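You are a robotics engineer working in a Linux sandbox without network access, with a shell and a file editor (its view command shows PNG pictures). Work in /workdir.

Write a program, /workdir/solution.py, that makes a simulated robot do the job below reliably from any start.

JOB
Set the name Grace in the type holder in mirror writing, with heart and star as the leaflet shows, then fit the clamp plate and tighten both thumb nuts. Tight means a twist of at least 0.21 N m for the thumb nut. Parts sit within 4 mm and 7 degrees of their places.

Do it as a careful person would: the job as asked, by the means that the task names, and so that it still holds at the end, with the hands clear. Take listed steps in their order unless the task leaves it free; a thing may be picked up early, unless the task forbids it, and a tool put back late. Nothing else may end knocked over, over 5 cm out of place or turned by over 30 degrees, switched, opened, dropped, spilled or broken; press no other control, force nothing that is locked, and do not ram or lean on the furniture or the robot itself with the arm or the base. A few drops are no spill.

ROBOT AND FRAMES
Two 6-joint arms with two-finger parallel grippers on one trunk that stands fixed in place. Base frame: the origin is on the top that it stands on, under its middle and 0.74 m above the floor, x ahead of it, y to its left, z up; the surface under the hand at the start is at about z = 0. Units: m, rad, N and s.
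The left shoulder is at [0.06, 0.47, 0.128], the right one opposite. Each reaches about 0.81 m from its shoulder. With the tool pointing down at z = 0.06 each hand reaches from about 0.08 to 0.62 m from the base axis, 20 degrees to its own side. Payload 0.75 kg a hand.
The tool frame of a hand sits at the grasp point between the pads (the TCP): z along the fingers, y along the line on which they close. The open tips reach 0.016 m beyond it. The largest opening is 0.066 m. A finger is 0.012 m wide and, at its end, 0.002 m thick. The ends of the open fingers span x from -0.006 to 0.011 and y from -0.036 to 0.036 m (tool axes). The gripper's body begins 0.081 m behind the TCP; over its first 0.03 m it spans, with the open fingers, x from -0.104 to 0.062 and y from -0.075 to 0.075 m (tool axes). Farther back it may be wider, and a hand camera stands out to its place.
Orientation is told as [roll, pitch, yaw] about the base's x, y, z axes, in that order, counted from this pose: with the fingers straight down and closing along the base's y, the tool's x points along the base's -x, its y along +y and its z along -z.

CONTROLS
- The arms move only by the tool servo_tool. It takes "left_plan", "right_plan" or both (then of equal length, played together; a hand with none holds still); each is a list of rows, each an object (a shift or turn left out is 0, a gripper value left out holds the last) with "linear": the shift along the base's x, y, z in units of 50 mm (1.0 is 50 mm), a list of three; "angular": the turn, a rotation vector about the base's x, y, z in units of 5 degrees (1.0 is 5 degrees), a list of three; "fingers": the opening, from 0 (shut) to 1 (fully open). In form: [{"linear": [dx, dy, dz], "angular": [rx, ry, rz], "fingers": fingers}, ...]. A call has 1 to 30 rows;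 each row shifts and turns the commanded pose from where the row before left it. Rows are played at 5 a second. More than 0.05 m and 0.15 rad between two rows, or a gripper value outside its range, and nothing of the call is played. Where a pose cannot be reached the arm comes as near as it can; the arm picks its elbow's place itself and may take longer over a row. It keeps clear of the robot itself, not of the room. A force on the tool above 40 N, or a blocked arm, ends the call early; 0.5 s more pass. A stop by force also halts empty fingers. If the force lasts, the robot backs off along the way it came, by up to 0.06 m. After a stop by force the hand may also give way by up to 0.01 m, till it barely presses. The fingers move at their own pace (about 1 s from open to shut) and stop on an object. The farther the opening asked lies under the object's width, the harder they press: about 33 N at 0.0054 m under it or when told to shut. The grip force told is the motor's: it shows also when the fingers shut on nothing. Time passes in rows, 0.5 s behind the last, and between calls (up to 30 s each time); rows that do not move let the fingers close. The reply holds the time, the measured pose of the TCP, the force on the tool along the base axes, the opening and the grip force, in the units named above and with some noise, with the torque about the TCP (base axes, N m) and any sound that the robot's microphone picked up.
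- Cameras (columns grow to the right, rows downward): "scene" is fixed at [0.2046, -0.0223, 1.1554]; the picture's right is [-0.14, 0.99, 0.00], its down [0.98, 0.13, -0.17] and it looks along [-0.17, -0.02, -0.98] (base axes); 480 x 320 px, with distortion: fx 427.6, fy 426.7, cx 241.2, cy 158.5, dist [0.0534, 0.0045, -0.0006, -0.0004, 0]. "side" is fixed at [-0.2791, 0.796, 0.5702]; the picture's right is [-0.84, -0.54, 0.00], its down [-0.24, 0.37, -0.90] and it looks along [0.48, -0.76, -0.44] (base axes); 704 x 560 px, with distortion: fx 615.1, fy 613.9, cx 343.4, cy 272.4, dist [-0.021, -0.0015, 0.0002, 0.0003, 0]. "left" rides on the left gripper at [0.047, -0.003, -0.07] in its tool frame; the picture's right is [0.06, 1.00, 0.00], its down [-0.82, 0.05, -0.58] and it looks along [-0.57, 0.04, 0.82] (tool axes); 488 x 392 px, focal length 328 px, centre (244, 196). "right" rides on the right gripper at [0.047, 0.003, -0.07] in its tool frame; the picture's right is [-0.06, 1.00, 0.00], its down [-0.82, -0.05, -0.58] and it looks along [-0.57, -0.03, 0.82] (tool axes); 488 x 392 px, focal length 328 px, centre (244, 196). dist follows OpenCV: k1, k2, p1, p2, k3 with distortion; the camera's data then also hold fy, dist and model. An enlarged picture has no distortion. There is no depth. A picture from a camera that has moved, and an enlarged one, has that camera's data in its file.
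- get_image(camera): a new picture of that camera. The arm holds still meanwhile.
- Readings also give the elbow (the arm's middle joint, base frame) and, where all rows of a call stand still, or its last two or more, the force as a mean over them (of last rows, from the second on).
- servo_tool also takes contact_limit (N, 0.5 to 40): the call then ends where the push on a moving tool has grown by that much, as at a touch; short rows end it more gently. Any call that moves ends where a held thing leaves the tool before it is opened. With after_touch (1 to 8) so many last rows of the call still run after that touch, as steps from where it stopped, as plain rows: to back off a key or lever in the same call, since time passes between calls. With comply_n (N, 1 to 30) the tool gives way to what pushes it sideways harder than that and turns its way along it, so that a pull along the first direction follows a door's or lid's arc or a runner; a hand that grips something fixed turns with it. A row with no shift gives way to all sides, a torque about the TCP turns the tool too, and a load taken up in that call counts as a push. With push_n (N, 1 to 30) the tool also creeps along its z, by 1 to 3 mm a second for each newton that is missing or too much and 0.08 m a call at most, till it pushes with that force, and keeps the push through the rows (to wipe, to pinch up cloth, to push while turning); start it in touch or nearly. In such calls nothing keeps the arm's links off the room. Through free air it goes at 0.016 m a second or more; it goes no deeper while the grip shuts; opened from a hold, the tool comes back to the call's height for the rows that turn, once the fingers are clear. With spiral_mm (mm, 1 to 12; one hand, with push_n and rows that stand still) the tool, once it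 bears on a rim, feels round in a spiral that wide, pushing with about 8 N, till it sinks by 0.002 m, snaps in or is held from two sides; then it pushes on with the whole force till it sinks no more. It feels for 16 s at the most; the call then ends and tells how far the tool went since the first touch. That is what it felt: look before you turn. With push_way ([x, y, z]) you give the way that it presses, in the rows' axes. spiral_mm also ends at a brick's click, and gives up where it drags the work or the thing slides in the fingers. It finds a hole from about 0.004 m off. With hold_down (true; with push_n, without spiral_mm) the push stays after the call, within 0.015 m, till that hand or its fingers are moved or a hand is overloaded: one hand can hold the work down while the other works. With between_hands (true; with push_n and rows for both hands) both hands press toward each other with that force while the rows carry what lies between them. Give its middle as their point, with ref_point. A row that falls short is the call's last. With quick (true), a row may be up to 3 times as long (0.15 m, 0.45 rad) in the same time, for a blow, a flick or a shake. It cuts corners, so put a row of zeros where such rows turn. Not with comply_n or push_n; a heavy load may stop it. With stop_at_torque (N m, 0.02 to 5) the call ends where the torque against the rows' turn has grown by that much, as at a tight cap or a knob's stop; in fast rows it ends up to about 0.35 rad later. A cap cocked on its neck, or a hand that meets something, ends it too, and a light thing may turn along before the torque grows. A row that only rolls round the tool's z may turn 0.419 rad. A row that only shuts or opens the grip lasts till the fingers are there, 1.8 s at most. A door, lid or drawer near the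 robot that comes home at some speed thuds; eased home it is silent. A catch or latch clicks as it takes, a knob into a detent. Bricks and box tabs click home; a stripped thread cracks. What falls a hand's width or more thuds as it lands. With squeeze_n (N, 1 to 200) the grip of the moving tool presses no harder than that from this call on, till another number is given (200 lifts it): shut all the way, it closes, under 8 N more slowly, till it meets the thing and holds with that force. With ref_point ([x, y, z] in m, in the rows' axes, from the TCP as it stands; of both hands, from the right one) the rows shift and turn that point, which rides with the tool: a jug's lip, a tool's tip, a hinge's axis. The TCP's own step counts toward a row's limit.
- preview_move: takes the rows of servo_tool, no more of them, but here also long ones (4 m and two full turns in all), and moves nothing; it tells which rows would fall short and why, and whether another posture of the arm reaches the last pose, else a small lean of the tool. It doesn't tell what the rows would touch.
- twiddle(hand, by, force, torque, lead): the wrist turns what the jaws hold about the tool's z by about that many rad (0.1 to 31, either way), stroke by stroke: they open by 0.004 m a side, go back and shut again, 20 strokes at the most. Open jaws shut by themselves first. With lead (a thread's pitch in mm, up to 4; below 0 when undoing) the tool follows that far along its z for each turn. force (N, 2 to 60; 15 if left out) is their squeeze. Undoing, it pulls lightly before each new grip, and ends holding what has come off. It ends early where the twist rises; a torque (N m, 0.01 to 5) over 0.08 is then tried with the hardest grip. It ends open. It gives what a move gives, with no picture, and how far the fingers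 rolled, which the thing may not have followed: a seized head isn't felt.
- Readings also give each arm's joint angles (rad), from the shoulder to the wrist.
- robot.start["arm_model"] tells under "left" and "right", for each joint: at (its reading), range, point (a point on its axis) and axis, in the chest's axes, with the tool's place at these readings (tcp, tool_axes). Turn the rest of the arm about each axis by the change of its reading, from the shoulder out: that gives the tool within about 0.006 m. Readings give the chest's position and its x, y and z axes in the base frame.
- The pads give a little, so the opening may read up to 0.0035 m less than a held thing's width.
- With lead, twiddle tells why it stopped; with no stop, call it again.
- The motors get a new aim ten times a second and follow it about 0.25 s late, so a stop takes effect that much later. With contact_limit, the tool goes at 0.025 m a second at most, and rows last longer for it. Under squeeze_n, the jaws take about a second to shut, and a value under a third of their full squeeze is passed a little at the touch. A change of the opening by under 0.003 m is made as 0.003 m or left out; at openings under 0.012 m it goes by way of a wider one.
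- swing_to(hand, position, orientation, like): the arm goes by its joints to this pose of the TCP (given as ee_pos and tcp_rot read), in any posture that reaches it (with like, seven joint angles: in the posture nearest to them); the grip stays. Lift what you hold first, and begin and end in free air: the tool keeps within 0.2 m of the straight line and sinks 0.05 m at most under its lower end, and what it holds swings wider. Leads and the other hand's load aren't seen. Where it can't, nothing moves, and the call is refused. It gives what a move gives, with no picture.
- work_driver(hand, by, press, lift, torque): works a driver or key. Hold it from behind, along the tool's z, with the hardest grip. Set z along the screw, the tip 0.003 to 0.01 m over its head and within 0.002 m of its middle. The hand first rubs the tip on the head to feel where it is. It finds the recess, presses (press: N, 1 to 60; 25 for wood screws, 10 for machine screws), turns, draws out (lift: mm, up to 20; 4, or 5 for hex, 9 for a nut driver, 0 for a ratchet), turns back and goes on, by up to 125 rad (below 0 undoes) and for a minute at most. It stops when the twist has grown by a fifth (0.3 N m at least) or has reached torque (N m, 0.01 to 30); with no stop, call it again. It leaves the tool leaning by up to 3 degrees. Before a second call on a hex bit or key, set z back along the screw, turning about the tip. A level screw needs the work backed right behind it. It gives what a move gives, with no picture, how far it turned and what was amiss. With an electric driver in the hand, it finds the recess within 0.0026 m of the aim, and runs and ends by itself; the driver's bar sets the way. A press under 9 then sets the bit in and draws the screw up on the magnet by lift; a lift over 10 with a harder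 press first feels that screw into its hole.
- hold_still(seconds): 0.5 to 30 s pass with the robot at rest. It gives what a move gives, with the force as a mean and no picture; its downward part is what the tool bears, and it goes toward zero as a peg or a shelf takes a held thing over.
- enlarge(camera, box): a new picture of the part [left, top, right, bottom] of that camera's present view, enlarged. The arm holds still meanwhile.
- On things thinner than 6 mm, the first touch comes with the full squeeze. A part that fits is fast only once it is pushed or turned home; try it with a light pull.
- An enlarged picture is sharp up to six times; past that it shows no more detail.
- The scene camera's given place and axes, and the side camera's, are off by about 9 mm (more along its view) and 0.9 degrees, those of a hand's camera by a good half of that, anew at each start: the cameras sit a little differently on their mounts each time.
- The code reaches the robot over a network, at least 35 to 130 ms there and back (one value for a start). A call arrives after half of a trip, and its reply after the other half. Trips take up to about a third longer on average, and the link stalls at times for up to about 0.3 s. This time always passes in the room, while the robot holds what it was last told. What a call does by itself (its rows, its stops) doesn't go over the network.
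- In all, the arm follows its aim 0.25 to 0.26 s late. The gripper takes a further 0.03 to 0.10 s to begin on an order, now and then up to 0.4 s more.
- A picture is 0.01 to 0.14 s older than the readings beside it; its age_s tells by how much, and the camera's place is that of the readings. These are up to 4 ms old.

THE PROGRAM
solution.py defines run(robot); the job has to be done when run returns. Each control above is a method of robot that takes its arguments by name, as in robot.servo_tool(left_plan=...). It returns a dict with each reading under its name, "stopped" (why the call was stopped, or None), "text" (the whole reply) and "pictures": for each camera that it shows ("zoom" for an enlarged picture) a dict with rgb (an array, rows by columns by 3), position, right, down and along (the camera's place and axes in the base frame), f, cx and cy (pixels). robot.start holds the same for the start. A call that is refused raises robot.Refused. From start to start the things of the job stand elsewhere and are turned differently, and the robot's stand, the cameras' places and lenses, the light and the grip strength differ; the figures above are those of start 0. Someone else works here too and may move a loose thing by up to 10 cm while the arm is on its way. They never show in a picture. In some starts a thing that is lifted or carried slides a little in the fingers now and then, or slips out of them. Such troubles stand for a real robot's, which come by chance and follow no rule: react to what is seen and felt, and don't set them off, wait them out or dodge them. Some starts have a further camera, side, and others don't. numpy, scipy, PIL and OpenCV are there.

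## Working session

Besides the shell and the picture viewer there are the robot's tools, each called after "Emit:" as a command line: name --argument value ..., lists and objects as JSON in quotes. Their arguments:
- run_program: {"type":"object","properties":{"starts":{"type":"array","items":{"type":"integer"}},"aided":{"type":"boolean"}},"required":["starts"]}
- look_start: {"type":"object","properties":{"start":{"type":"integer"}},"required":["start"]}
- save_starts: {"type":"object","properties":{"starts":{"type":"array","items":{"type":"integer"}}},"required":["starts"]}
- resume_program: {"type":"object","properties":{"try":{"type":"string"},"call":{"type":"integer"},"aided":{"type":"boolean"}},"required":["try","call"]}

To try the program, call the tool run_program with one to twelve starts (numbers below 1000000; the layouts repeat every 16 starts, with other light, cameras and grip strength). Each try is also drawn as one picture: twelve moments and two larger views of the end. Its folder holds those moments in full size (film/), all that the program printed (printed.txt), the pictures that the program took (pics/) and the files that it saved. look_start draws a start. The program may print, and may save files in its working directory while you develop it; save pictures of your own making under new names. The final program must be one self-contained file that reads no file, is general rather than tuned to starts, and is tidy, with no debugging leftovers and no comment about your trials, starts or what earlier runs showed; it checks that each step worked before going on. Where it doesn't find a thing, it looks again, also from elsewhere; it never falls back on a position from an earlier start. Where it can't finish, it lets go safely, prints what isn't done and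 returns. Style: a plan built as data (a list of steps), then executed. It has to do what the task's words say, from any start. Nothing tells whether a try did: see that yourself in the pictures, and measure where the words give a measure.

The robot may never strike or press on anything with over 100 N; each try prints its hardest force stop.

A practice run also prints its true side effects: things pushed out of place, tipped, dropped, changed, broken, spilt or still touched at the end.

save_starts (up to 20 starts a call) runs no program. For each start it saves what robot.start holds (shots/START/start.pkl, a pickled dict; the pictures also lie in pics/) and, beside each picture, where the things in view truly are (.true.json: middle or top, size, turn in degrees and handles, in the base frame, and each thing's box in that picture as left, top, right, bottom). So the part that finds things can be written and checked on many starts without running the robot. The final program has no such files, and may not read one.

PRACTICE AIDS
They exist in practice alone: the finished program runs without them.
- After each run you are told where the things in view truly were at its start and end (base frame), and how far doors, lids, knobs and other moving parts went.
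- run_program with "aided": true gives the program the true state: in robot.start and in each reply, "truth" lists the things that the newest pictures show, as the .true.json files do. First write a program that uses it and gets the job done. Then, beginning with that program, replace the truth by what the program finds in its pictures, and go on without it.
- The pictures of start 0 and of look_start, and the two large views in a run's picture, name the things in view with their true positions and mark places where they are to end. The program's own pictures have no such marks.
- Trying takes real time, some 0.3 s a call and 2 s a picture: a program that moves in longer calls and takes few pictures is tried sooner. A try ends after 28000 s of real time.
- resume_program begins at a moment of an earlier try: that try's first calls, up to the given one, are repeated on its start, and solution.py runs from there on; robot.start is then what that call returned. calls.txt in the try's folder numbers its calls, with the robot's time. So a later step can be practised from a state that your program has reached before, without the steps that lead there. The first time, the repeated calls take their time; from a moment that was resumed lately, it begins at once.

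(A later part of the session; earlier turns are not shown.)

```bash
cd /workdir && cat src/80_job.py
```

```text
# ------------------------------------------------------------------ handling things

ROW = ["star", "E", "C", "A", "R", "G", "heart"]
STUDS = {"far nut": -STUD_OFFSET, "near nut": STUD_OFFSET}
SHAPES = {**TYPES, "holder": HOLDER, "plate": PLATE, "stud": STUD, **dict.fromkeys(STUDS, NUT)}
HALF_TURN = spin(Z, math.pi)
QUARTERS = [np.eye(4), HALF_TURN, spin(Z, 90 * DEG), spin(Z, -90 * DEG)]
TRAVEL_LEVEL, FIRM_TOUCH, CROWDED = 58 * MM, 13, 3

# How a thing is taken: its width and height, the fingers' opening, the height of their tips, the place of its middle
# along the tool's x, the turns about its own z at which it is the same to the fingers, and those of a grasp across it.
Grip = namedtuple("Grip", "width height opening tips ahead turns across", defaults=(MM, QUARTERS[:2], ()))
GRIPS = {
    **dict.fromkeys(TYPES, Grip(TYPE_BODY, TYPE_HEIGHT, 40 * MM, 11.5 * MM, across=QUARTERS[2:])),
    **dict.fromkeys(STUDS, Grip(2 * NUT_RADIUS, NUT_HEIGHT, 44 * MM, 3 * MM, 0.5 * MM,
                                [spin(Z, k * 20 * DEG) for k in range(18)])),
    "plate": Grip(PLATE_SIZE[1], PLATE_HEIGHT, 54 * MM, 0.5 * MM, 2 * MM),
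}


def ways_to_lie(name):
    """The shape and the grip for each way in which a type or a nut may lie after a fall."""
    if name in STUDS:
        grip = GRIPS[name]
        return {"rim": (fallen_nut(90 * DEG), grip._replace(height=2 * NUT_RADIUS, tips=8 * MM, turns=QUARTERS[:2])),
                "head": (fallen_nut(math.pi), grip._replace(tips=6 * MM))}
    shape, slope, across = TYPES[name], 10 * DEG, QUARTERS[2:]
    flat, sloping = ([base @ turn for turn in across] for base in (shift(4.5 * MM), shift(6.5 * MM) @ spin(Y, -slope)))
    return {"side": (fallen_type(shape, 0, 90 * DEG),
                     Grip(TYPE_FOOT, shape.width, 36 * MM, 7 * MM, across=flat)),
            "end": (fallen_type(shape, 90 * DEG, 90 * DEG + slope),
                    Grip(TYPE_HEIGHT, 25 * MM, 36 * MM, 9 * MM, across=sloping)),
            "head": (fallen_type(shape, 90 * DEG, math.pi),
                     Grip(TYPE_FOOT, TYPE_HEIGHT, 38 * MM, 9 * MM, across=across))}


FALLEN = {name: {f"{name} on its {part}": way for part, way in ways_to_lie(name).items()} for name in (*TYPES, *STUDS)}
SHAPES.update({way: shape for ways in FALLEN.values() for way, (shape, _) in ways.items()})
GRIPS.update({way: grip for ways in FALLEN.values() for way, (_, grip) in ways.items()})
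# To stand a thing up, the hand takes it leaning by the first angle and turns it by the second.
LEAN, TIP = -42 * DEG, 82 * DEG

# How far a loose thing may be turned, tilted or shifted if it does not fit where it is expected.
ASTRAY = {**dict.fromkeys(TYPES, spread((4, 4, 3), (12, 8, 70))), "plate": spread((5, 5, 6), (18, 3, 3))}

# Where the table is looked at from: a camera, and the bearing of the arms, counted toward the middle.
OUTLOOKS = [*product(["scene"], (-45, -80)), *product(["right"], (15, 45, 75, 110)), *product(["left"], (40, 70, 100))]


def grasp_of(name, lean=0.0):
    """The tool's pose in the frame of a thing that it takes, leaning about the line on which the fingers close."""
    grip = GRIPS[name]
    middle = shift(z=(grip.tips + grip.height) / 2)
    upright = DOWN @ shift(x=-grip.ahead, z=-FINGER_TIP - grip.tips)
    return shift(13 * MM * lean, 0, 4 * MM * abs(lean)) @ middle @ spin(Y, lean) @ invert(middle) @ upright


def within(miss, xyz, rpy):
    """Whether a miss keeps to so many millimetres and degrees."""
    return (abs(miss) <= np.sqrt(np.diag(spread(xyz, rpy)))).all()


class Hands:
    """Finds, takes, carries and puts down things. `known` are those whose place on the map is believed,
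    `unsure` those of them that may have fallen over, `placed` those that are in the holder.
    `barren` holds for each thing the places where it was looked for in vain."""

    def __init__(self, robot):
        self.robot, self.world = robot, Map()
        self.arms = self.left, self.right = [Arm(robot, self.world, side) for side in ("left", "right")]
        self.world.enter(("scene", "mount"), spread(12, 0.9))
        self.known, self.unsure, self.placed, self.barren = set(), set(), [], defaultdict(list)
        self.chart, self.room = None, {}

    # -------------------------------------------------------------- seeing

    def survey(self, *names):
        """Look over the table, from one place after another, till these things are known."""
        for camera, bearing in OUTLOOKS:
            if self.known.issuperset(names):
                return
            for arm in self.arms:
                self.park(arm, bearing * DEG, *((0.28, 20 * DEG) if arm.side == camera else (0.2,)))
            if camera == "scene":
                view = View(self.robot.get_image(camera=camera)["pictures"][camera])
                sight = Sight(view, camera, view.told, {"mount": np.eye(6)}, np.eye(4))
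            else:
                arm = getattr(self, camera)
                if not arm.load:
                    arm.grip(FULL_OPENING)
                sight = arm.look()
            pose = self.world.camera(sight)
            self.take_in(Chart(enlargements(self.robot, camera, sight.view, pose), pose), sight, names)
        if not self.known.issuperset(names):
            self.barren.clear()
            raise Trouble("cannot find " + ", ".join(sorted(set(names) - self.known)))

    def missed(self, name):
        """Note that a thing was not to be had where the map has it."""
        self.known.discard(name)
        self.barren[name].append(self.world.poses[name])

    def take_in(self, chart, sight, wanted):
        """Enter in the map what the chart shows of the things that are not known."""
        poses = self.world.poses
        lost = (GRIPS.keys() & poses.keys()) - self.known

        def vain_looks(name, pose):
            return sum(math.dist(pose[:2, 3], place[:2, 3]) < 25 * MM for place in self.barren[name])

        def new_nuts(*sketch):
            return [nut for nut in chart.patches(*sketch) if all(vain_looks(name, nut) < 2 for name in STUDS)
                    and all(apart(nut, poses[name]) > 22 * MM for name in self.known & STUDS.keys())]

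        nuts = new_nuts("nut", 0.45 if STUDS.keys() & wanted else 0.6, 5)
        found = {**chart.types(), **dict(zip(["holder"], chart.holders())), **dict(zip(["plate"], chart.plates())),
                 **dict(zip([name for name in STUDS if name not in self.known], nuts))}
        found = {name: pose for name, pose in found.items() if name == "holder" or vain_looks(name, pose) < 2}
        self.unsure |= lost & found.keys() & STUDS.keys()
        if sight.sensor == "scene":
            for name in lost & FALLEN.keys() - found.keys():
                patches = chart.patches("fallen type", 0.72, 2) if name in TYPES else new_nuts("fallen nut", 0.72, 5)
                if patches:
                    found[name] = min(patches, key=lambda patch: apart(patch, poses[name]) + vain_looks(name, patch))
                    self.unsure.add(name)
            for place, arms, enough in (("spot", self.arms, 55 * MM), ("yard", [self.left], 150 * MM)):
                found[place], self.room[place] = chart.free_spot([arm.shoulder for arm in arms], enough)
            self.chart, self.known = chart, self.known - {"spot", "yard"}
        for name in sorted(set(found) - self.known):
            pose = found[name]
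            doubt = spread((0, 0, 5), (14, 3, 0)) if name == "plate" else spread((0, 0, 0.3), (0.1, 0.1, 0))
            if name in lost:
                pose, doubt = self.raised(name, pose, chart.eye), 2 * doubt + spread((0, 0, 2), (3, 3, 0))
            self.world.sighted(name, sight, pose, doubt)
            self.known.add(name)

    def raised(self, name, pose, eye):
        """Where a thing is that seems to have this pose, if it lies on the holder, on what is in it or on the plate."""
        steps = np.outer(np.arange(50) * MM, (eye - pose[:3, 3]) / (eye - pose[:3, 3])[2])
        depths = [SHAPES[base].hides(self.world.poses[base], pose[:3, 3] + steps[1:], eye).sum()
                  for base in self.known & {"holder", "plate", *self.placed} - {name}]
        return shift(*steps[max(depths, default=0)]) @ pose

    def screens(self, arm, sight, name):
        """The things that may hide part of the named one."""
        eye = invert(self.world.camera(sight))
        others = {other: eye @ self.world.poses[other] for other in ["holder"] + self.placed}
        if arm.load:
            others[arm.load] = invert(arm.mount) @ arm.hold
        return [(SHAPES[other], pose) for other, pose in others.items() if other != name]

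    def see(self, arm, sight, name):
        """Find the thing in this picture and enter that in the map. Tells whether it was there."""
        shape, screens = SHAPES[name], self.screens(arm, sight, name)
        guess, doubt, _ = self.world.expect(name, sight)
        found = locate(shape, sight.view, guess, doubt, screens)
        if found.share < 0.75 and name in ASTRAY and name not in self.placed:
            other = locate(shape, sight.view, guess, doubt + ASTRAY[name], screens)
            if other.share > 0.7 and other.count > 1.2 * found.count:
                self.world.put(name, self.world.camera(sight) @ other.pose, spread(3, 3))
                guess, doubt, _ = self.world.expect(name, sight)
                found = fit(shape, sight.view, guess, doubt, screens)
        if found.share < shape.enough or found.count < 20:
            return False
        if name in TYPES and name not in self.placed:
            if any(fit(other, sight.view, guess, doubt, screens, start=found.pose).share > found.share + 0.04
                   for other in TYPES.values()):
                return False
        self.world.learn(name, sight, found)
        return True

    def see_load(self, arm, sight):
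        """Find how the load sits between the fingers. Tells whether it is there."""
        guess, axes, best = invert(arm.mount) @ arm.hold, np.kron(np.eye(2), arm.hold[:3, :3]), None
        for slack in (0.4, 2.5):
            doubt = axes.T @ spread(np.multiply((1, 0.5, 1), slack), (1, 2 * slack + 1, slack + 1)) @ axes
            found = locate(SHAPES[arm.load], sight.view, guess, doubt, self.screens(arm, sight, arm.load))
            best = found if best is None or found.share > best.share + 0.1 else best
            if best.share > 0.8:
                break
        if best.share < SHAPES[arm.load].enough:
            return False
        arm.hold = arm.mount @ best.pose
        return True

    def watch(self, arm, marks):
        """Take a picture and find the load and the marks in it. At least one of the marks has to show."""
        sight = arm.look()
        if arm.load and not self.see_load(arm, sight):
            raise Trouble(f"{arm.load} is not seen in the hand")
        for slack in (0, 3):
            self.world.loosen((arm.side, "local"), spread(slack, slack / 6))
            if any([self.see(arm, sight, name) for name in marks]) or not marks:
                return
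        if marks[0] not in self.placed:
            self.missed(marks[0])
        raise Trouble(f"{marks[0]} is not where it was")

    # -------------------------------------------------------------- moving

    def route(self, arm, pose):
        """The way to a pose of the tool: up, inward, round the shoulder, outward and down."""
        hanging = abs(arm.hold[2, 3]) + 0.1 * SHAPES[arm.load].radius if arm.load else FINGER_TIP
        start, end = (arm.polar(shift(z=max(0, TRAVEL_LEVEL + hanging - at[2, 3])) @ at) for at in (arm.pose, pose))
        trunk = arm.polar(np.eye(4))[1]
        crossing = (start[1] - trunk) * (end[1] - trunk) < 0
        between = []
        if crossing or abs(end[1] - start[1]) > 25 * DEG:
            radius = np.clip(min(start[0], end[0]), 0.2, 0.27 if crossing else REACH)
            between = [np.r_[radius, at[1], max(start[2], end[2]), at[3:]] for at in (start, end)]
        return [arm.from_polar(polar) for polar in (start, *between, end)] + [pose]

    def travel(self, arm, pose, opening=None):
        arm.move(*self.route(arm, pose), opening=opening)

    def park(self, arm, bearing=50 * DEG, height=0.12, lean=0.0):
        """Draw the hand in to its shoulder, at a bearing that is counted toward the middle."""
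        inward = -np.sign(arm.shoulder[1])
        pose = arm.from_polar(np.array([0.21, inward * bearing, height, 0, lean, 0]))
        if apart(pose, arm.pose) > 20 * MM:
            self.travel(arm, pose)

    def go(self, arm, anchor, goal, marks, **options):
        """Move the load, or the empty tool, to a pose in the anchor's frame, and look. Gives the miss."""
        arm.move(self.world.poses[anchor] @ goal @ invert(arm.hold), **{"pace": SLOW, **options})
        self.watch(arm, marks)
        return gap(goal, invert(self.world.poses[anchor]) @ arm.pose @ arm.hold)

    def steer(self, arm, anchor, goal, marks, xyz, rpy):
        """Go there and correct, till the miss is within so many millimetres and degrees or hardly more."""
        sag = arm.sag
        for tries in range(7):
            miss = self.go(arm, anchor, goal, marks)
            if within(miss / (1 + 0.25 * tries), xyz, rpy):
                return
            if np.linalg.norm(miss[:3]) > 2.5 * MM and (arm.force > FIRM_TOUCH or tries > 3):
                break
        arm.sag = sag
        raise (Blocked if miss[2] > 2.5 * MM else Trouble)(f"the {arm.side} hand does not come to rest over {anchor}")

    def reaches(self, arm, pose):
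        """Whether the arm can travel to over this pose and come down to it."""
        return arm.reaches(*self.route(arm, pose @ shift(z=-60 * MM)), pose)

    # -------------------------------------------------------------- taking and putting down

    def crowding(self, name, grasp):
        """How many points of the open fingers would meet other things."""
        poses = self.world.poses
        fingers = apply(poses[name] @ grasp, finger_shape(GRIPS[name].opening + 3 * MM).points)
        return sum(SHAPES[other].hides(poses[other], fingers, poses[name][:3, 3] + Z).sum()
                   for other in self.known & SHAPES.keys() - {name})

    def choose(self, arm, name, turns, leans):
        """The grasp that is in reach, leaves the fingers room and is easiest on the wrist; None without any.
        Where room is short, the thing is taken higher up."""
        pose, grip = self.world.poses[name], GRIPS[name]
        lifts = [shift(z=part * (grip.height - grip.tips)) for part in (0, 0.2, 0.4)]
        least = min(self.crowding(name, lifts[-1] @ turn @ grasp_of(name)) for turn in (*grip.turns, *grip.across))
        easy = -np.sign(arm.shoulder[1]) * 45 * DEG * (arm.polar(pose)[0] > 0.24)
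        for lean, lift in product(leans, lifts):
            grasps = [lift @ turn @ grasp_of(name, lean * DEG) for turn in turns]
            grasps = [grasp for grasp in grasps if self.crowding(name, grasp) <= max(least, CROWDED)]
            for grasp in sorted(grasps, key=lambda grasp: abs(arm.polar(pose @ grasp)[5] - easy))[:9]:
< truncated lines 267-428 >
...yaw for yaw in yaws if self.reaches(arm, yard @ yaw @ leaning @ grasp_of(way))])
            if self.pick(arm, way, [leaning]):
                self.put_down(arm, "yard", [yaw @ tipped(SHAPES[way].points, TIP) for yaw in yaws])
        middle = apply(self.world.poses[way] @ SHAPES[way].rest, GRIPS[name].height / 2 * Z)
        self.world.put(name, level(middle * (1, 1, 0), yaw_of(self.world.poses[way])), spread((3, 3, 1), (2, 2, 0)))
        self.known.add(name)
        self.unsure.add(name)

    def fetch(self, name):
        """Get a thing into the right hand, held as it is to be fitted. What that hand cannot take so
        goes to the free spot first."""
        fitting = [HALF_TURN] if name in TYPES else GRIPS[name].turns, (0, -20, 20) if name == "plate" else (0,)
        if self.right.load == name:
            return
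        for arm in self.arms:
            if arm.load:
                self.put_down(arm)
        self.survey(name, "holder", "spot")
        for _ in range(5):
            if name in self.unsure:
                self.stand_up(name)
        if name in self.unsure:
            raise Trouble(f"{name} does not stand up")
        self.park(self.left)
        if not self.pick(self.right, name, *fitting):
            self.put_down(self.take(name))
            if not self.pick(self.right, name, *fitting):
                self.known.discard("spot")
                raise Trouble(f"{name} is out of reach where it was put")

    def recover(self):
        """After trouble: lift the hands and find out what they still hold. What is held awry is put down."""
        for arm in self.arms:
            name = arm.load
            if name and arm.opening < GRIPS[name].width / 2:
                self.world.poses[name], arm.load, arm.hold = arm.pose @ arm.hold, None, np.eye(4)
            if not arm.load:
                arm.grip(max(arm.opening, 40 * MM))
            arm.move(shift(z=np.clip(0.09 - arm.pose[2, 3], 0, 30 * MM)) @ arm.pose, pace=2 * SLOW)
            if arm.load and not self.see_load(arm, arm.look()):
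                self.put_down(arm)
            if not arm.load:
                self.known.discard(name)


# ------------------------------------------------------------------ the job

# Where a part is aimed at one try after another, in parts of its play.
NUDGES = [(0, 0), (0, 0), (1, 0), (-1, 0), (0, -1), (0, 1), (0, 0), (1, -1), (-1, 1), (-1, -1), (1, 1), (0, 0)]
# How far off the studs the held plate and a held nut look to the camera when they are centred on them.
PLATE_AIM, NUT_AIM = np.array([(0.4, 0), (0.2, -0.5)]) * MM

# The fingertips' height over the holder while they turn a nut, one stroke, and the part of it by which the hand
# is already turned when it sets a nut on its stud, so that the camera has the row in view.
TURNING_LEVEL, STROKE, ASKEW = 10.5 * MM, 160 * DEG, 90 * DEG
THREAD_START, PITCH = 11.7 * MM, MM
SNUG, TIGHT = 0.1, 0.31


class Job(Hands):
    """The steps of the plan. Each takes the name of its part, or None, and raises Trouble if it did not work."""

    def prepare(self, _):
        """Swing the arms out of the fixed camera's view and find how the hand cameras sit."""
        for bearing in (-45, -70, -20):
            for arm in self.arms:
                self.park(arm, bearing * DEG, 0.2)
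            if all([arm.calibrate() for arm in self.arms]):
                return
        raise Trouble("the hand cameras do not show the fingers")

    def in_holder(self, name):
        return invert(self.world.poses["holder"]) @ self.world.poses[name]

    def facing(self, goal):
        """The goal for the load, turned so that the camera is on the side of the handle."""
        arm = self.right
        return max((goal @ turn for turn in GRIPS[arm.load].turns), key=lambda pose: (pose @ invert(arm.hold))[0, 0])

    def hover(self, goal, marks):
        """Carry the load to a pose over the holder, and look."""
        self.survey("holder")
        self.travel(self.right, self.world.poses["holder"] @ goal @ invert(self.right.hold))
        self.watch(self.right, marks)

    def enter(self, entry, marks, play, depths):
        """Lower the load from the pose at which it meets its rim or stud to one depth after another, each with the
        millimetres by which it may fall short. If it is held up, the next try allows for how far it drifted aside."""
        arm, drift = self.right, np.zeros(2)
        for nudge in NUDGES:
            aim = shift(*np.multiply(nudge, play) * MM - drift) @ entry
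            self.steer(arm, "holder", shift(z=2 * MM) @ aim, marks, (*np.maximum(play, 0.6), 1.2), (1.5, 1.5, 0.8))
            for depth, short in np.multiply(depths, MM):
                miss = self.go(arm, "holder", shift(z=-depth) @ aim, marks, pace=SLOW / 2, touching=True)
                if miss[2] > short:
                    break
            else:
                return
            drift = (drift + np.clip(miss[:2], -MM, MM)) / 2
        raise Trouble(f"{arm.load} does not go in")

    def check(self, name, goal, marks, xyz, rpy):
        """See that a part that was let go of sits where it should."""
        self.watch(self.right, marks)
        self.watch(self.right, [name])
        if not within(gap(goal, self.in_holder(name)), xyz, rpy):
            raise Trouble(f"{name} does not sit right")
        self.placed.append(name)

    def fish_out(self, name, first, marks):
        """If a type was last over the free part of the slot, which begins for its middle at `first`,
        feel for it there, pinch it however it lies and bring it to the free spot."""
        arm, last = self.right, SLOT_SIZE[0] / 2 + 10 * MM
        x, y = self.in_holder(name)[:2, 3]
        if abs(y) > SLOT_SIZE[1] / 2 or not first - 12 * MM < x < last:
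            return
        self.known.discard(name)
        self.park(self.left)
        grasp = HALF_TURN @ grasp_of(name)
        for step in (0, 12 * MM, -12 * MM):
            place = shift(np.clip(x + step, first, last), 0, -SLOT_DEPTH)
            arm.grip(56 * MM)
            self.hover(shift(z=40 * MM) @ place @ grasp, marks)
            for height in (20 * MM, 0):
                self.steer(arm, "holder", shift(z=height) @ place @ grasp, marks, (2, 3, 2), 2)
            arm.grip(0)
            if arm.opening > TYPE_BODY / 2:
                arm.load, arm.hold = name, invert(grasp)
                arm.move(shift(z=30 * MM) @ arm.pose, pace=SLOW)
                self.put_down(arm)
                self.known.add(name)
                self.unsure.add(name)
                return

    def set_type(self, name):
        """Lower a type into the slot and slide it up to the one before it."""
        arm, end = self.right, -SLOT_SIZE[0] / 2
        if self.placed:
            end = self.in_holder(self.placed[-1])[0, 3] + TYPES[self.placed[-1]].width / 2
        goal, marks = shift(end + TYPES[name].width / 2, 0, -SLOT_DEPTH), ["holder"] + self.placed[-2:]
        spare, play = {ROW[0]: (6 * MM, 2), ROW[-1]: (0.6 * MM, 0.5)}.get(name, (3 * MM, 1.2))
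        entry = shift(spare, 0, SLOT_DEPTH) @ goal
        if name in self.world.poses and not (arm.load or self.left.load):
            self.fish_out(name, goal[0, 3] + MM, marks)
        self.fetch(name)
        self.hover(shift(7 * MM, 0, 26 * MM) @ entry, marks)
        self.steer(arm, "holder", shift(6 * MM, 0, 21 * MM) @ entry, marks, (2, 3, 4), 2)
        self.steer(arm, "holder", shift(4 * MM, 0, 7 * MM) @ entry, marks, 2, 2)
        self.enter(entry, marks, (play, 0.4), [(4.7, 2.7), (9, 5.2)])
        miss = self.go(arm, "holder", shift(-3 * MM, 1.5 * MM) @ goal, marks, pace=SLOW / 3, touching=True)
        pose = self.world.poses["holder"] @ shift(max(miss[0] - 3 * MM, 0), miss[1] + 1.5 * MM) @ goal
        self.release(arm, pose, spread((1.2, 0.7, 1), (0.6, 0.6, 1.5)))
        self.check(name, goal, marks, (2.5, 2, 3.5), 5)

    def measure_holder(self, _):
        """See the empty holder from the side, and from its handle as the hand will come to it."""
        self.survey("holder")
        self.measure_row(None)
        self.hover(shift(-40 * MM, 0, 75 * MM) @ HALF_TURN @ DOWN, ["holder"])

    def measure_row(self, _):
        """See from the side how the types stand between the slot's ends and the studs."""
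        self.world.loosen("holder", spread((1.5, 0, 0.5), 0))
        for x in (-15 * MM, 15 * MM):
            self.hover(shift(x, 0, 120 * MM) @ spin(Z, 90 * DEG) @ DOWN, self.placed + ["holder"])

    def fit_plate(self, name):
        """Lower the plate over both studs and the types, unless it has fallen into place."""
        arm, marks, leeway = self.right, ROW[:5], ((2.5, 2.5, 3.8), 2.5)
        self.survey(name)
        if not arm.load and math.hypot(*self.in_holder(name)[:2, 3]) < 8 * MM:
            self.size_up(arm, name, GRIPS[name].turns, (0,))
            with suppress(Trouble):
                self.check(name, QUARTERS[int(self.in_holder(name)[0, 0] < 0)], marks, *leeway)
                return
        self.fetch(name)
        goal = self.facing(np.eye(4))
        self.hover(shift(z=35 * MM) @ goal, marks)
        self.steer(arm, "holder", shift(z=STUD_HEIGHT + 6 * MM) @ goal, marks, 2, 1)
        self.enter(shift(*PLATE_AIM, STUD_HEIGHT) @ goal, marks, (0.7, 0.6), [(3.4, 2.3)])
        for y in np.array([1.5, 1, 0, 2, -1]) * MM:
            if self.go(arm, "holder", shift(0, y, 7 * MM) @ goal, marks, pace=SLOW / 2, touching=True)[2] < 3 * MM:
                break
        else:
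            raise Trouble("the plate does not go over the types")
        self.go(arm, "holder", shift(0, MM, MM) @ goal, marks, pace=SLOW / 2, touching=True)
        self.release(arm, self.world.poses["holder"] @ goal, spread((0.7, 0.7, 1.5), 0.7))
        self.check(name, goal, marks, *leeway)

    def start_nut(self, name, marks):
        """Find the stud, set the nut on it and give it a first stroke."""
        arm, world = self.right, self.world
        self.fetch(name)
        askew = spin(Z, -ASKEW) @ self.facing(np.eye(4))
        aside = shift(STUDS[name], 12 * MM, STUD_HEIGHT + 20 * MM) @ askew
        self.hover(shift(z=10 * MM) @ aside, marks)
        world.put_on("holder", "stud", shift(STUDS[name]), spread((1.2, 0.8, 0.3), 0.1))
        self.steer(arm, "holder", aside, marks + ["stud"], 2, 2)
        entry = shift(*self.in_holder("stud")[:2, 3] + NUT_AIM, STUD_HEIGHT) @ askew
        self.steer(arm, "holder", shift(z=7 * MM) @ entry, marks, 2, 2)
        self.enter(entry, marks, (0.6, 0.6), [(3.4, 2.4), (7.3, 5.3)])
        arm.load, arm.hold = None, np.eye(4)
        world.put_on("holder", name, shift(z=THREAD_START - STUD_HEIGHT) @ entry, spread((0.5, 0.5, 1), 1))
        self.placed.append(name)
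        self.stroke(name, marks, SNUG, ASKEW)

    def stroke(self, name, marks, torque, begun=0.0):
        """Turn the gripped nut, briskly while it runs free and in small steps once it bears, then open the fingers
        and turn them back. Tells whether the nut is down and has taken the torque."""
        arm, bears = self.right, False
        start = arm.aim[5] - begun
        arm.roll(8 * DEG)
        felt = [0.0] * 7 + [arm.torque]
        while arm.aim[5] < start + STROKE - DEG and not bears:
            if max(felt[-2:]) < SNUG:
                arm.roll(start + STROKE - arm.aim[5], stop_at_torque=SNUG)
                felt += [0.0, SNUG]
            else:
                arm.roll(np.clip((torque - arm.torque) / 0.02, 2, 8) * DEG)
                felt.append(arm.torque)
                bears = np.mean(felt[-3:]) >= torque or np.mean(felt[-8:]) >= 0.83 * torque
        cocked = bears and self.in_holder(name)[2, 3] > PLATE_HEIGHT + 3 * MM
        if cocked:
            arm.roll(start - arm.aim[5] - 40 * DEG)
        turn = arm.aim[5] - start - begun
        self.world.poses[name] = self.world.poses[name] @ spin(Z, -turn) @ shift(z=-PITCH * turn / (2 * math.pi))
        self.world.loosen(name, spread(0.25, (0.2, 0.2, 5)))
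        arm.grip(GRIPS[name].width + 11 * MM)
        sight = arm.look()
        for mark in marks:
            self.see(arm, sight, mark)
        arm.roll(start - arm.aim[5], quick=True)
        return bears and not cocked

    def turn_nut(self, name, torque):
        """Screw a nut down till it takes this torque."""
        arm, marks = self.right, (ROW[:2] if STUDS[name] < 0 else ROW[:-3:-1]) + ["plate"]
        grasp = shift(z=TURNING_LEVEL + FINGER_TIP) @ HALF_TURN @ DOWN
        if name not in self.placed:
            self.start_nut(name, marks)
        else:
            self.hover(shift(STUDS[name] + 40 * MM, 0, 40 * MM) @ grasp, marks)
            self.steer(arm, "holder", shift(STUDS[name], 0, 22 * MM) @ grasp, marks, (2, 2, 3), 2)
        for _ in range(24):
            axis = shift(*self.in_holder(name)[:2, 3]) @ grasp @ invert(arm.wrist)
            self.steer(arm, "holder", axis, marks + [name], (1.2, 1.2, 1.8), (1.2, 1.2, 5))
            if not self.close_on(arm, name):
                self.placed.remove(name)
                self.known.discard(name)
                raise Trouble(f"{name} is not on its stud")
            if self.stroke(name, marks, torque):
                arm.move(shift(z=30 * MM) @ arm.pose, pace=2 * SLOW)
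                return
        raise Trouble(f"{name} does not get tight")

    def screw_on(self, name):
        self.turn_nut(name, SNUG)

    def tighten(self, name):
        self.turn_nut(name, TIGHT)

    def leave(self, _):
        """Put down whatever is held and draw the hands back."""
        for arm in self.arms:
            if arm.load:
                self.put_down(arm)
            self.park(arm, height=0.2)


TRIES = 10
PLAN = [
    ("find the hand cameras' places", Job.prepare, None),
    ("measure the holder", Job.measure_holder, None),
    *((f"set the type {name}", Job.set_type, name) for name in ROW[:-1]),
    ("measure the gap that is left", Job.measure_row, None),
    (f"set the type {ROW[-1]}", Job.set_type, ROW[-1]),
    ("measure the row", Job.measure_row, None),
    ("fit the clamp plate", Job.fit_plate, "plate"),
    *((f"screw on the {name}", Job.screw_on, name) for name in STUDS),
    *((f"tighten the {name}", Job.tighten, name) for name in STUDS),
]


def attempt(job, words, action, name):
    """Do one step, and try again after trouble. Tells whether it was done."""
    for tries in range(TRIES):
        try:
            if tries:
                job.recover()
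            action(job, name)
            return True
        except (Trouble, job.robot.Refused) as trouble:
            print(f"{words}: {trouble}")
    return False


def run(robot):
    job, steps = Job(robot), list(PLAN)
    while steps and attempt(job, *steps[0]):
        steps.pop(0)
    if not attempt(job, "clear the hands", Job.leave, None):
        steps.append(("clear the hands",))
    print("Not done: " + "; ".join(step[0] for step in steps) if steps else "Done.")
```

```bash
cd /workdir && sed -n 262,432p src/80_job.py
```

```text
        easy = -np.sign(arm.shoulder[1]) * 45 * DEG * (arm.polar(pose)[0] > 0.24)
        for lean, lift in product(leans, lifts):
            grasps = [lift @ turn @ grasp_of(name, lean * DEG) for turn in turns]
            grasps = [grasp for grasp in grasps if self.crowding(name, grasp) <= max(least, CROWDED)]
            for grasp in sorted(grasps, key=lambda grasp: abs(arm.polar(pose @ grasp)[5] - easy))[:9]:
                if self.reaches(arm, pose @ grasp):
                    return grasp
        return None

    def size_up(self, arm, name, turns, leans):
        """Choose a grasp and look at the thing from over it: first from afar if its place is vague, and again
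        if it lies otherwise than was thought. Gives the grasp, or None."""
        world, grip = self.world, GRIPS[name]
        for looks in range(3):
            thought, grasp = world.poses[name], self.choose(arm, name, turns, leans)
            if grasp is None:
                break
            vague = not looks and arm.doubt(name, thought @ grasp) > 8 * MM
            back, height = (20 * MM, 115 * MM) if vague else (0, 50 * MM)
            self.travel(arm, thought @ grasp @ shift(back, 0, grip.tips - grip.height - height), grip.opening)
            self.watch(arm, [name])
            if not vague and self.crowding(name, grasp) <= CROWDED and within(gap(thought, world.poses[name]), 25, 10):
                break
        return grasp

    def approach(self, arm, name, grasp):
        """Bring the open fingers round a thing, with the tool at `grasp` in its frame. Tells whether they had room."""
        world, grip = self.world, GRIPS[name]
        clear = grip.height - grip.tips + 5 * MM
        if self.crowding(name, grasp) > CROWDED:
            return False
        if name == "plate":
            self.steer(arm, name, grasp @ shift(z=-clear), [name], (2, 2, 3), 2)
            for opening in (grip.opening, grip.width + 3 * MM):
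                arm.grip(opening)
                overhang = abs(world.poses[name][2, 1]) * (opening - grip.width + 3 * MM) / 2
                miss = self.go(arm, name, grasp @ shift(z=0.5 * MM - overhang), [name], pace=SLOW / 2, touching=True)
                if miss[2] > PLATE_HEIGHT:
                    return False
            return True
        with suppress(Blocked):
            self.steer(arm, name, grasp @ shift(z=-clear), [name], (2, 2, 3), 2)
            self.steer(arm, name, grasp, [name], 1.2, 1.5)
            return True
        return False

    def drag(self, arm, name):
        """Draw a thing toward open ground, with the shut fingers pressed on its top."""
        pose, grip = self.world.poses[name], GRIPS[name]
        top = level(apply(pose, grip.height * Z), yaw_of(arm.pose @ DOWN)) @ DOWN @ shift(-3 * MM, 0, -FINGER_TIP)
        arm.move(shift(z=30 * MM) @ top, pace=2 * SLOW)
        arm.grip(0)
        arm.move(shift(z=8 * MM) @ top, pace=SLOW)
        pressed = arm.lower(top, (0, 3, 6, 9))
        arm.move(shift(*(grip.width / 2 + 14 * MM) * self.chart.way_out(pose)) @ pressed, pace=SLOW / 2, touching=True)
        arm.move(shift(z=30 * MM) @ arm.pose, pace=SLOW)

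    def close_on(self, arm, name):
        """Shut the fingers. Tells whether they stopped at the thing; if not, they open again."""
        width = GRIPS[name].width
        arm.grip(0)
        held = width * (0.9 if name == "plate" else 0.5) < arm.opening < width + 1.5 * MM
        if not held:
            arm.grip(GRIPS[name].opening)
        return held

    def pick(self, arm, name, turns, leans=(0,)):
        """Take a thing in one of these ways. Tells whether any of them was in reach."""
        grasp = self.size_up(arm, name, turns, leans)
        if grasp is None:
            self.park(arm)
            return False
        try:
            if not self.approach(arm, name, grasp):
                self.drag(arm, name)
                raise Trouble(f"the fingers had no room round {name}")
            hold = invert(arm.pose) @ self.world.poses[name]
            if not self.close_on(arm, name):
                raise Trouble(f"the fingers did not close on {name}")
        except Trouble:
            self.known.discard(name.split(" on its ")[0])
            raise
        arm.load, arm.hold = name, shift(y=invert(grasp)[1, 3] - hold[1, 3]) @ hold
        arm.move(shift(z=10 * MM) @ arm.pose, pace=SLOW)
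        self.watch(arm, [])
        return True

    def take(self, name):
        """Take a thing in the plainest way that either arm manages. Gives that arm."""
        for turns, leans, arm in product((GRIPS[name].turns, GRIPS[name].across), ((0,), (20, -20)), self.arms):
            if self.pick(arm, name, turns, leans):
                return arm
        self.missed(name)
        raise Trouble(f"{name} is out of reach")

    def release(self, arm, pose, doubt):
        """Let go of the load, which is then expected at this pose, and lift the hand."""
        name = arm.load
        arm.grip(GRIPS[name].width + 11 * MM)
        arm.load, arm.hold = None, np.eye(4)
        self.world.put(name, pose, doubt)
        arm.move(shift(z=30 * MM) @ arm.pose, pace=2 * SLOW)

    def put_down(self, arm, place="spot", ways=None):
        """Set the load on a free place, in the first of these ways that is in reach, and draw the hand back.
        If there is no room even at a second look, it goes back to where it was taken."""
        name, needed = arm.load, SHAPES[arm.load].radius + 2 * MM
        if self.room[place] < needed:
            self.known.discard(place)
        self.survey(place)
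        goals = [self.world.poses[place] @ way for way in ways or GRIPS[name].turns]
        if self.room[place] < needed:
            goals = [self.world.poses[name]]
        goal = next((goal for goal in goals if self.reaches(arm, goal @ invert(arm.hold))), goals[0])
        self.travel(arm, shift(z=12 * MM) @ goal @ invert(arm.hold))
        self.see_load(arm, arm.look())
        arm.lower(goal @ invert(arm.hold), (3, 7, 11))
        self.release(arm, shift(*gap(goal, arm.pose @ arm.hold)[:2]) @ goal, spread((3, 3, 0.2), (0.1, 0.1, 3)))
        self.park(arm)

    def inspect(self, name):
        """See from two sides how a thing lies. Enters that in the map and gives its name."""
        world, sights = self.world, []
        arm = min(self.arms, key=lambda arm: arm.polar(world.poses[name])[0])
        radius, bearing, height = arm.polar(world.poses[name])[:3]
        for yaw in (-55 * DEG, 55 * DEG):
            above = arm.from_polar(np.array([radius, bearing, height + 75 * MM, 0, 0, yaw]))
            self.travel(arm, above @ shift(25 * MM), FULL_OPENING)
            sights.append(arm.look())
        self.park(arm)
        doubts = world.expect(name, sights[0])[1] + spread((5, 5, 0), (0, 0, 18)), spread(2.5, 3)

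        def trial(way, turn):
            pose, share, evidence = world.poses[name] @ turn, 0.0, 0.0
            for sight, doubt in zip(sights, doubts):
                camera = world.camera(sight)
                found = locate(SHAPES[way], sight.view, invert(camera) @ pose, doubt, self.screens(arm, sight, name))
                pose, share = camera @ found.pose, share + found.share / 2
                evidence += found.count * (found.share - 0.5)
            return evidence, share, way, pose

        trials = [trial(way, turn) for way, turn in product((name, *FALLEN[name]), QUARTERS)]
        _, share, way, pose = max(trials, key=lambda each: each[0])
        self.known.discard(name)
        self.unsure.discard(name)
        if share < 0.55:
            self.missed(name)
            raise Trouble(f"it is not clear how {name} lies")
        world.put(way, pose, spread((3, 3, 1.5), 2))
        return way

    def stand_up(self, name):
        """If a thing has fallen over, take it one stage nearer to standing: the right hand brings it to the free spot,
        the left one carries it to the yard, where the hand has room to lean, and tips it there toward its foot."""
        way = self.inspect(name)
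        if way == name:
            self.known.add(name)
            return
        arm = self.take(way)
        self.known.discard("spot")
        if arm is self.right:
            self.put_down(arm)
        else:
            yard, tips = self.world.poses["yard"], GRIPS[way].tips
            leaning = shift(2 * MM, 0, tips + MM) @ spin(Y, LEAN) @ shift(z=-tips)
            yaws = [spin(Z, arm.polar(yard)[1] - yaw_of(yard) + yaw * DEG) for yaw in (90, -90, 45, -45, 0)]
            self.put_down(arm, "yard", [yaw for yaw in yaws if self.reaches(arm, yard @ yaw @ leaning @ grasp_of(way))])
            if self.pick(arm, way, [leaning]):
                self.put_down(arm, "yard", [yaw @ tipped(SHAPES[way].points, TIP) for yaw in yaws])
        middle = apply(self.world.poses[way] @ SHAPES[way].rest, GRIPS[name].height / 2 * Z)
        self.world.put(name, level(middle * (1, 1, 0), yaw_of(self.world.poses[way])), spread((3, 3, 1), (2, 2, 0)))
```

```bash
cd /workdir && cat src/60_arm.py
```

```text
# ------------------------------------------------------------------ the arms

DOWN = frame(np.diag([-1.0, 1.0, -1.0]))
JOINTS = [0, 1, 3, 4, 5, 6]
# How far friction holds each joint behind its command, and how much that grows with the hand's radius.
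FRICTION_LAG, LAG_GROWTH = np.array([(2.5, 7.5, 5.5, 2, 3.5, 1.8), (0, 27, 0, 0, 0, 0)]) * 1e-3
SMALLEST_TURN, MOST_SAG = 1.5e-3, 0.08
LOCAL_ERROR = spread(1, 0.3)
FULL_OPENING = 66 * MM
FAST, SLOW = 28 * MM, 6 * MM
NEAREST, REACH = 0.158, 0.56


class Trouble(Exception):
    """A step did not work as meant."""


class Blocked(Trouble):
    """The hand rests on something before it is down."""


class Arm:
    """An arm with its gripper and camera. Poses given to it are true ones, as far as the map knows them.
    `command` is the pose that the robot was last told, `sag` how far the joints come to rest short of it,
    `load` the name of what the fingers hold and `hold` its pose in the tool's frame."""

    def __init__(self, robot, world, side):
        self.robot, self.world, self.side = robot, world, side
        model, chest = robot.start["arm_model"][side], np.array(robot.start["chest position"])
        self.zero = np.array(model["at"])[JOINTS]
        self.pivots, self.axes = np.array(model["point"])[JOINTS] + chest, unit(np.array(model["axis"])[JOINTS])
        self.rest = frame(squared(model["tool_axes"]), model["tcp"] + chest)
        self.shoulder = self.pivots[1] * (1, 1, 0)
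        offsets, reach = np.diag((np.array([2, 1.5, 1.5, 3, 2.5, 2.5]) * DEG) ** 2), self.chain(self.zero)[1][:3]
        world.enter((side, "joints"), np.linalg.inv(np.linalg.inv(offsets) + reach.T @ reach / (5 * MM) ** 2))
        world.enter((side, "tool"), spread(3, 0.3))
        world.enter((side, "local"), LOCAL_ERROR)
        self.note(robot.start)
        self.command = level(self.reading[:3, 3], yaw_of(self.reading @ DOWN)) @ DOWN
        self.aim, self.sag = self.angles, self.solve(self.command, self.angles, true=False) - self.angles
        self.told_mount = invert(self.reading) @ View(robot.start["pictures"][side]).told
        self.mount = self.told_mount
        self.load, self.hold, self.adrift = None, np.eye(4), False

    def chain(self, angles):
        """The tool's pose at these joint angles, and its Jacobian."""
        turns = Rotation.from_rotvec(self.axes * (angles - self.zero)[:, None]).as_matrix()
        pose, axes, pivots = np.eye(4), [], []
        for turn, axis, pivot in zip(turns, self.axes, self.pivots):
            axes.append(pose[:3, :3] @ axis)
            pivots.append(apply(pose, pivot))
            pose = pose @ frame(turn, pivot - turn @ pivot)
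        pose = pose @ self.rest
        return pose, np.c_[np.cross(axes, pose[:3, 3] - pivots), axes].T

    def lever(self, pose, jacobian):
        """How each of the arm's errors moves the tool."""
        return {"joints": jacobian, "tool": np.kron(np.eye(2), pose[:3, :3]), "local": np.eye(6)}

    def solve(self, pose, angles, true=True):
        """The joint readings, near the given ones, at which the tool has this true (or read) pose."""
        for _ in range(30):
            reading, jacobian = self.chain(angles)
            miss = gap(moved(reading, true * self.world.error_of(self.side, self.lever(reading, jacobian))), pose)
            step = np.linalg.solve(jacobian.T @ jacobian + 1e-6 * np.eye(6), jacobian.T @ miss)
            angles = angles + step * 0.3 / max(0.3, abs(step).max())
            if abs(step).max() < 1e-4:
                break
        return angles

    def note(self, reply):
        """Take in the readings of a reply."""
        turn = Rotation.from_euler("xyz", reply[self.side + "_tcp_rot"]).as_matrix()
        self.reading = frame(turn, reply[self.side + "_ee_pos"]) @ DOWN
        self.angles = self.solve(self.reading, np.array(reply[self.side + "_joint angles"])[JOINTS], true=False)
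        self.opening = reply[self.side + "_gripper_width"]
        self.force = np.linalg.norm(reply[self.side + "_ft_force"])
        self.torque = -self.reading[:3, 2] @ reply[self.side + "_ft_torque"]

    @property
    def pose(self):
        return moved(self.reading, self.world.error_of(self.side, self.lever(*self.chain(self.angles))))

    @property
    def wrist(self):
        """The point of the wrist's axis that lies beside the tool's origin, in the tool's frame."""
        return shift(*-self.world.errors[self.world.slots[self.side, "tool"]][:2])

    def doubt(self, name, pose):
        """How far off a thing would seem to be, as a standard deviation, with the tool at this pose."""
        reading, jacobian = self.chain(self.solve(pose, self.angles))
        sight = Sight(None, self.side, reading, self.lever(reading, jacobian), self.mount)
        return math.sqrt(np.diag(self.world.expect(name, sight)[1])[:3].max())

    def polar(self, pose):
        """Radius, bearing and height about the shoulder's axis, and the tool's turn relative to that bearing."""
        x, y, z = pose[:3, 3] - self.shoulder
        bearing = math.atan2(y, x)
        return np.r_[math.hypot(x, y), bearing, z, untwist(spin(Z, -bearing) @ pose @ DOWN)[3:]]

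    def from_polar(self, polar):
        return level(self.shoulder, polar[1]) @ twist(np.r_[polar[0], 0, polar[2:]]) @ DOWN

    def path(self, poses, pace):
        """The pose for each row of a move through these poses, sweeping round the shoulder."""
        path = [self.pose]
        for pose in poses:
            start, end = self.polar(path[-1]), self.polar(pose)
            turn = np.linalg.norm(end[3:] - start[3:] + Z * (end[1] - start[1]))
            count = max(1, math.ceil(np.linalg.norm(gap(path[-1], pose)[:3]) / pace), math.ceil(turn / 0.12))
            path += [self.from_polar(polar) for polar in np.linspace(start, end, count + 1)[1:]]
        return path[1:]

    def reaches(self, *poses):
        """Whether the arm can go through these poses with something to spare."""
        if not NEAREST < self.polar(poses[-1] @ shift(z=-0.1))[0] < REACH:
            return False
        angles, readings = self.angles, []
        for pose in self.path(poses, 80 * MM):
            angles = self.solve(pose, angles)
            readings.append(self.chain(angles + self.sag)[0])
        readings = [self.command] + readings[::-math.ceil(len(readings) / 30)][::-1]
        rows = [row_of(gap(*pair)) for pair in zip(readings, readings[1:])]
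        try:
            return "every row is in reach" in self.robot.preview_move(**{self.side + "_plan": rows})["text"]
        except self.robot.Refused:
            return False

    def move(self, *poses, pace=FAST, opening=None, touching=False):
        """Go through the poses. Each joint is led by its lag, given time to arrive and then left slack.
        Raises Trouble if the robot ends the move early."""
        if self.adrift:
            self.settle()
        before, self.aim, commands, heading = self.reading, self.angles, [], np.zeros(6)
        for pose in self.path(poses, pace):
            last, self.aim = self.aim, self.solve(pose, self.aim)
            change = np.clip((self.aim - last) / SMALLEST_TURN, -1, 1)
            heading = np.where(change * heading > 0, np.clip(heading + change, -1, 1), change)
            commands.append(self.aim + (FRICTION_LAG + LAG_GROWTH * self.polar(pose)[0]) * heading)
        stopped = self.play(self.rows(commands + [commands[-1]] * (2 if pace > SLOW else 1) + [self.aim], opening))
        way, miss = gap(before, self.reading), gap(self.chain(self.aim)[0], self.reading)
        kept = math.exp(-np.linalg.norm(way[:3]) / 0.4 - np.linalg.norm(way[3:]) / 3 - 0.05 * touching)
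        self.world.fade((self.side, "local"), kept, LOCAL_ERROR)
        if stopped:
            raise Trouble(f"the {self.side} arm was stopped: {stopped}")
        if not touching:
            astray = np.linalg.norm(miss[:3]) > 5 * MM or np.linalg.norm(miss[3:]) > DEG
            self.sag = np.clip(self.sag + (self.aim - self.angles) * (1 if astray else 0.5), -MOST_SAG, MOST_SAG)

    def lower(self, pose, depths):
        """Go so many millimetres under a pose, deeper and deeper, till the hand is held up. Gives the last aim."""
        for depth in depths:
            aim = shift(z=-depth * MM) @ pose
            self.move(aim, pace=SLOW, touching=True)
            if gap(aim, self.pose)[2] > 2.5 * MM:
                break
        return aim

    def settle(self):
        """Tell the robot outright the pose that it is in, so that its command is known again."""
        command = self.chain(self.angles + self.sag)[0]
        turn = Rotation.from_matrix((command @ DOWN)[:3, :3]).as_euler("xyz")
        with suppress(self.robot.Refused):
            reply = self.robot.swing_to(hand=self.side, position=command[:3, 3].tolist(), orientation=turn.tolist(),
                                        like=np.insert(self.angles, 2, 0).tolist())
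            self.note(reply)
            if not reply["stopped"]:
                self.command, self.adrift = command, False

    def roll(self, angle, **options):
        """Turn the wrist alone, about the tool's z."""
        halves = [self.aim + np.eye(6)[5] * angle * part for part in (0.5, 1)]
        self.aim = halves[1]
        if self.play(self.rows(halves, turn=0.44 if "quick" in options else 0.148), **options):
            self.aim = np.r_[halves[1][:5], self.angles[5]]

    def grip(self, opening):
        self.play([row_of(np.zeros(6), opening)])

    def rows(self, commands, opening=None, turn=0.148):
        """The rows that take the joints through these angles."""
        rows = []
        for angles in commands:
            step = gap(self.command, self.chain(angles + self.sag)[0])
            parts = math.ceil(max(np.linalg.norm(step[:3]) / 0.048, np.linalg.norm(step[3:]) / turn, 1))
            rows += [row_of(step / parts, opening)] * parts
            self.command = moved(self.command, step)
        return rows

    def play(self, rows, **options):
        """Gives the reason if the robot ends the rows early. It then goes on from where the arm is."""
        for first in range(0, len(rows), 30):
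            reply = self.robot.servo_tool(**{self.side + "_plan": rows[first:first + 30]}, **options)
            self.note(reply)
            if reply["stopped"] or "out of reach" in reply["text"]:
                self.aim, self.command, self.adrift = self.angles, self.chain(self.angles + self.sag / 2)[0], True
            if reply["stopped"]:
                return reply["stopped"]
        return None

    def look(self):
        """A picture by the hand's camera, with the fingers left out."""
        view = View(self.robot.get_image(camera=self.side)["pictures"][self.side])
        self.reading = view.told @ invert(self.told_mount)
        self.angles = self.solve(self.reading, self.angles, true=False)
        for body in finger_bodies(self.opening):
            view.blank(apply(invert(self.mount), body))
        return Sight(view, self.side, self.reading, self.lever(*self.chain(self.angles)), self.mount)

    def calibrate(self):
        """Find how the camera sits on the hand from the outline of the fingers. Tells whether that worked."""
        view, fingers = View(self.robot.get_image(camera=self.side)["pictures"][self.side]), finger_shape(self.opening)
        told = invert(self.told_mount)
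        starts = [shift(*np.multiply(offset, MM)) @ told for offset in product((-6, 0, 6), (-6, 0, 6), (-14, 0, 14))]
        fits = [fit(fingers, view, told, spread(6, 0.35), reach=7 * MM, start=start) for start in starts]
        found = max(fits, key=lambda found: found.count)
        self.mount = invert(found.pose)
        return found.share > 0.8


def row_of(step, opening=None):
    row = {"linear": (step[:3] / 0.05).tolist(), "angular": (step[3:] / (5 * DEG)).tolist()}
    return row if opening is None else {**row, "fingers": min(1.0, opening / FULL_OPENING)}
```

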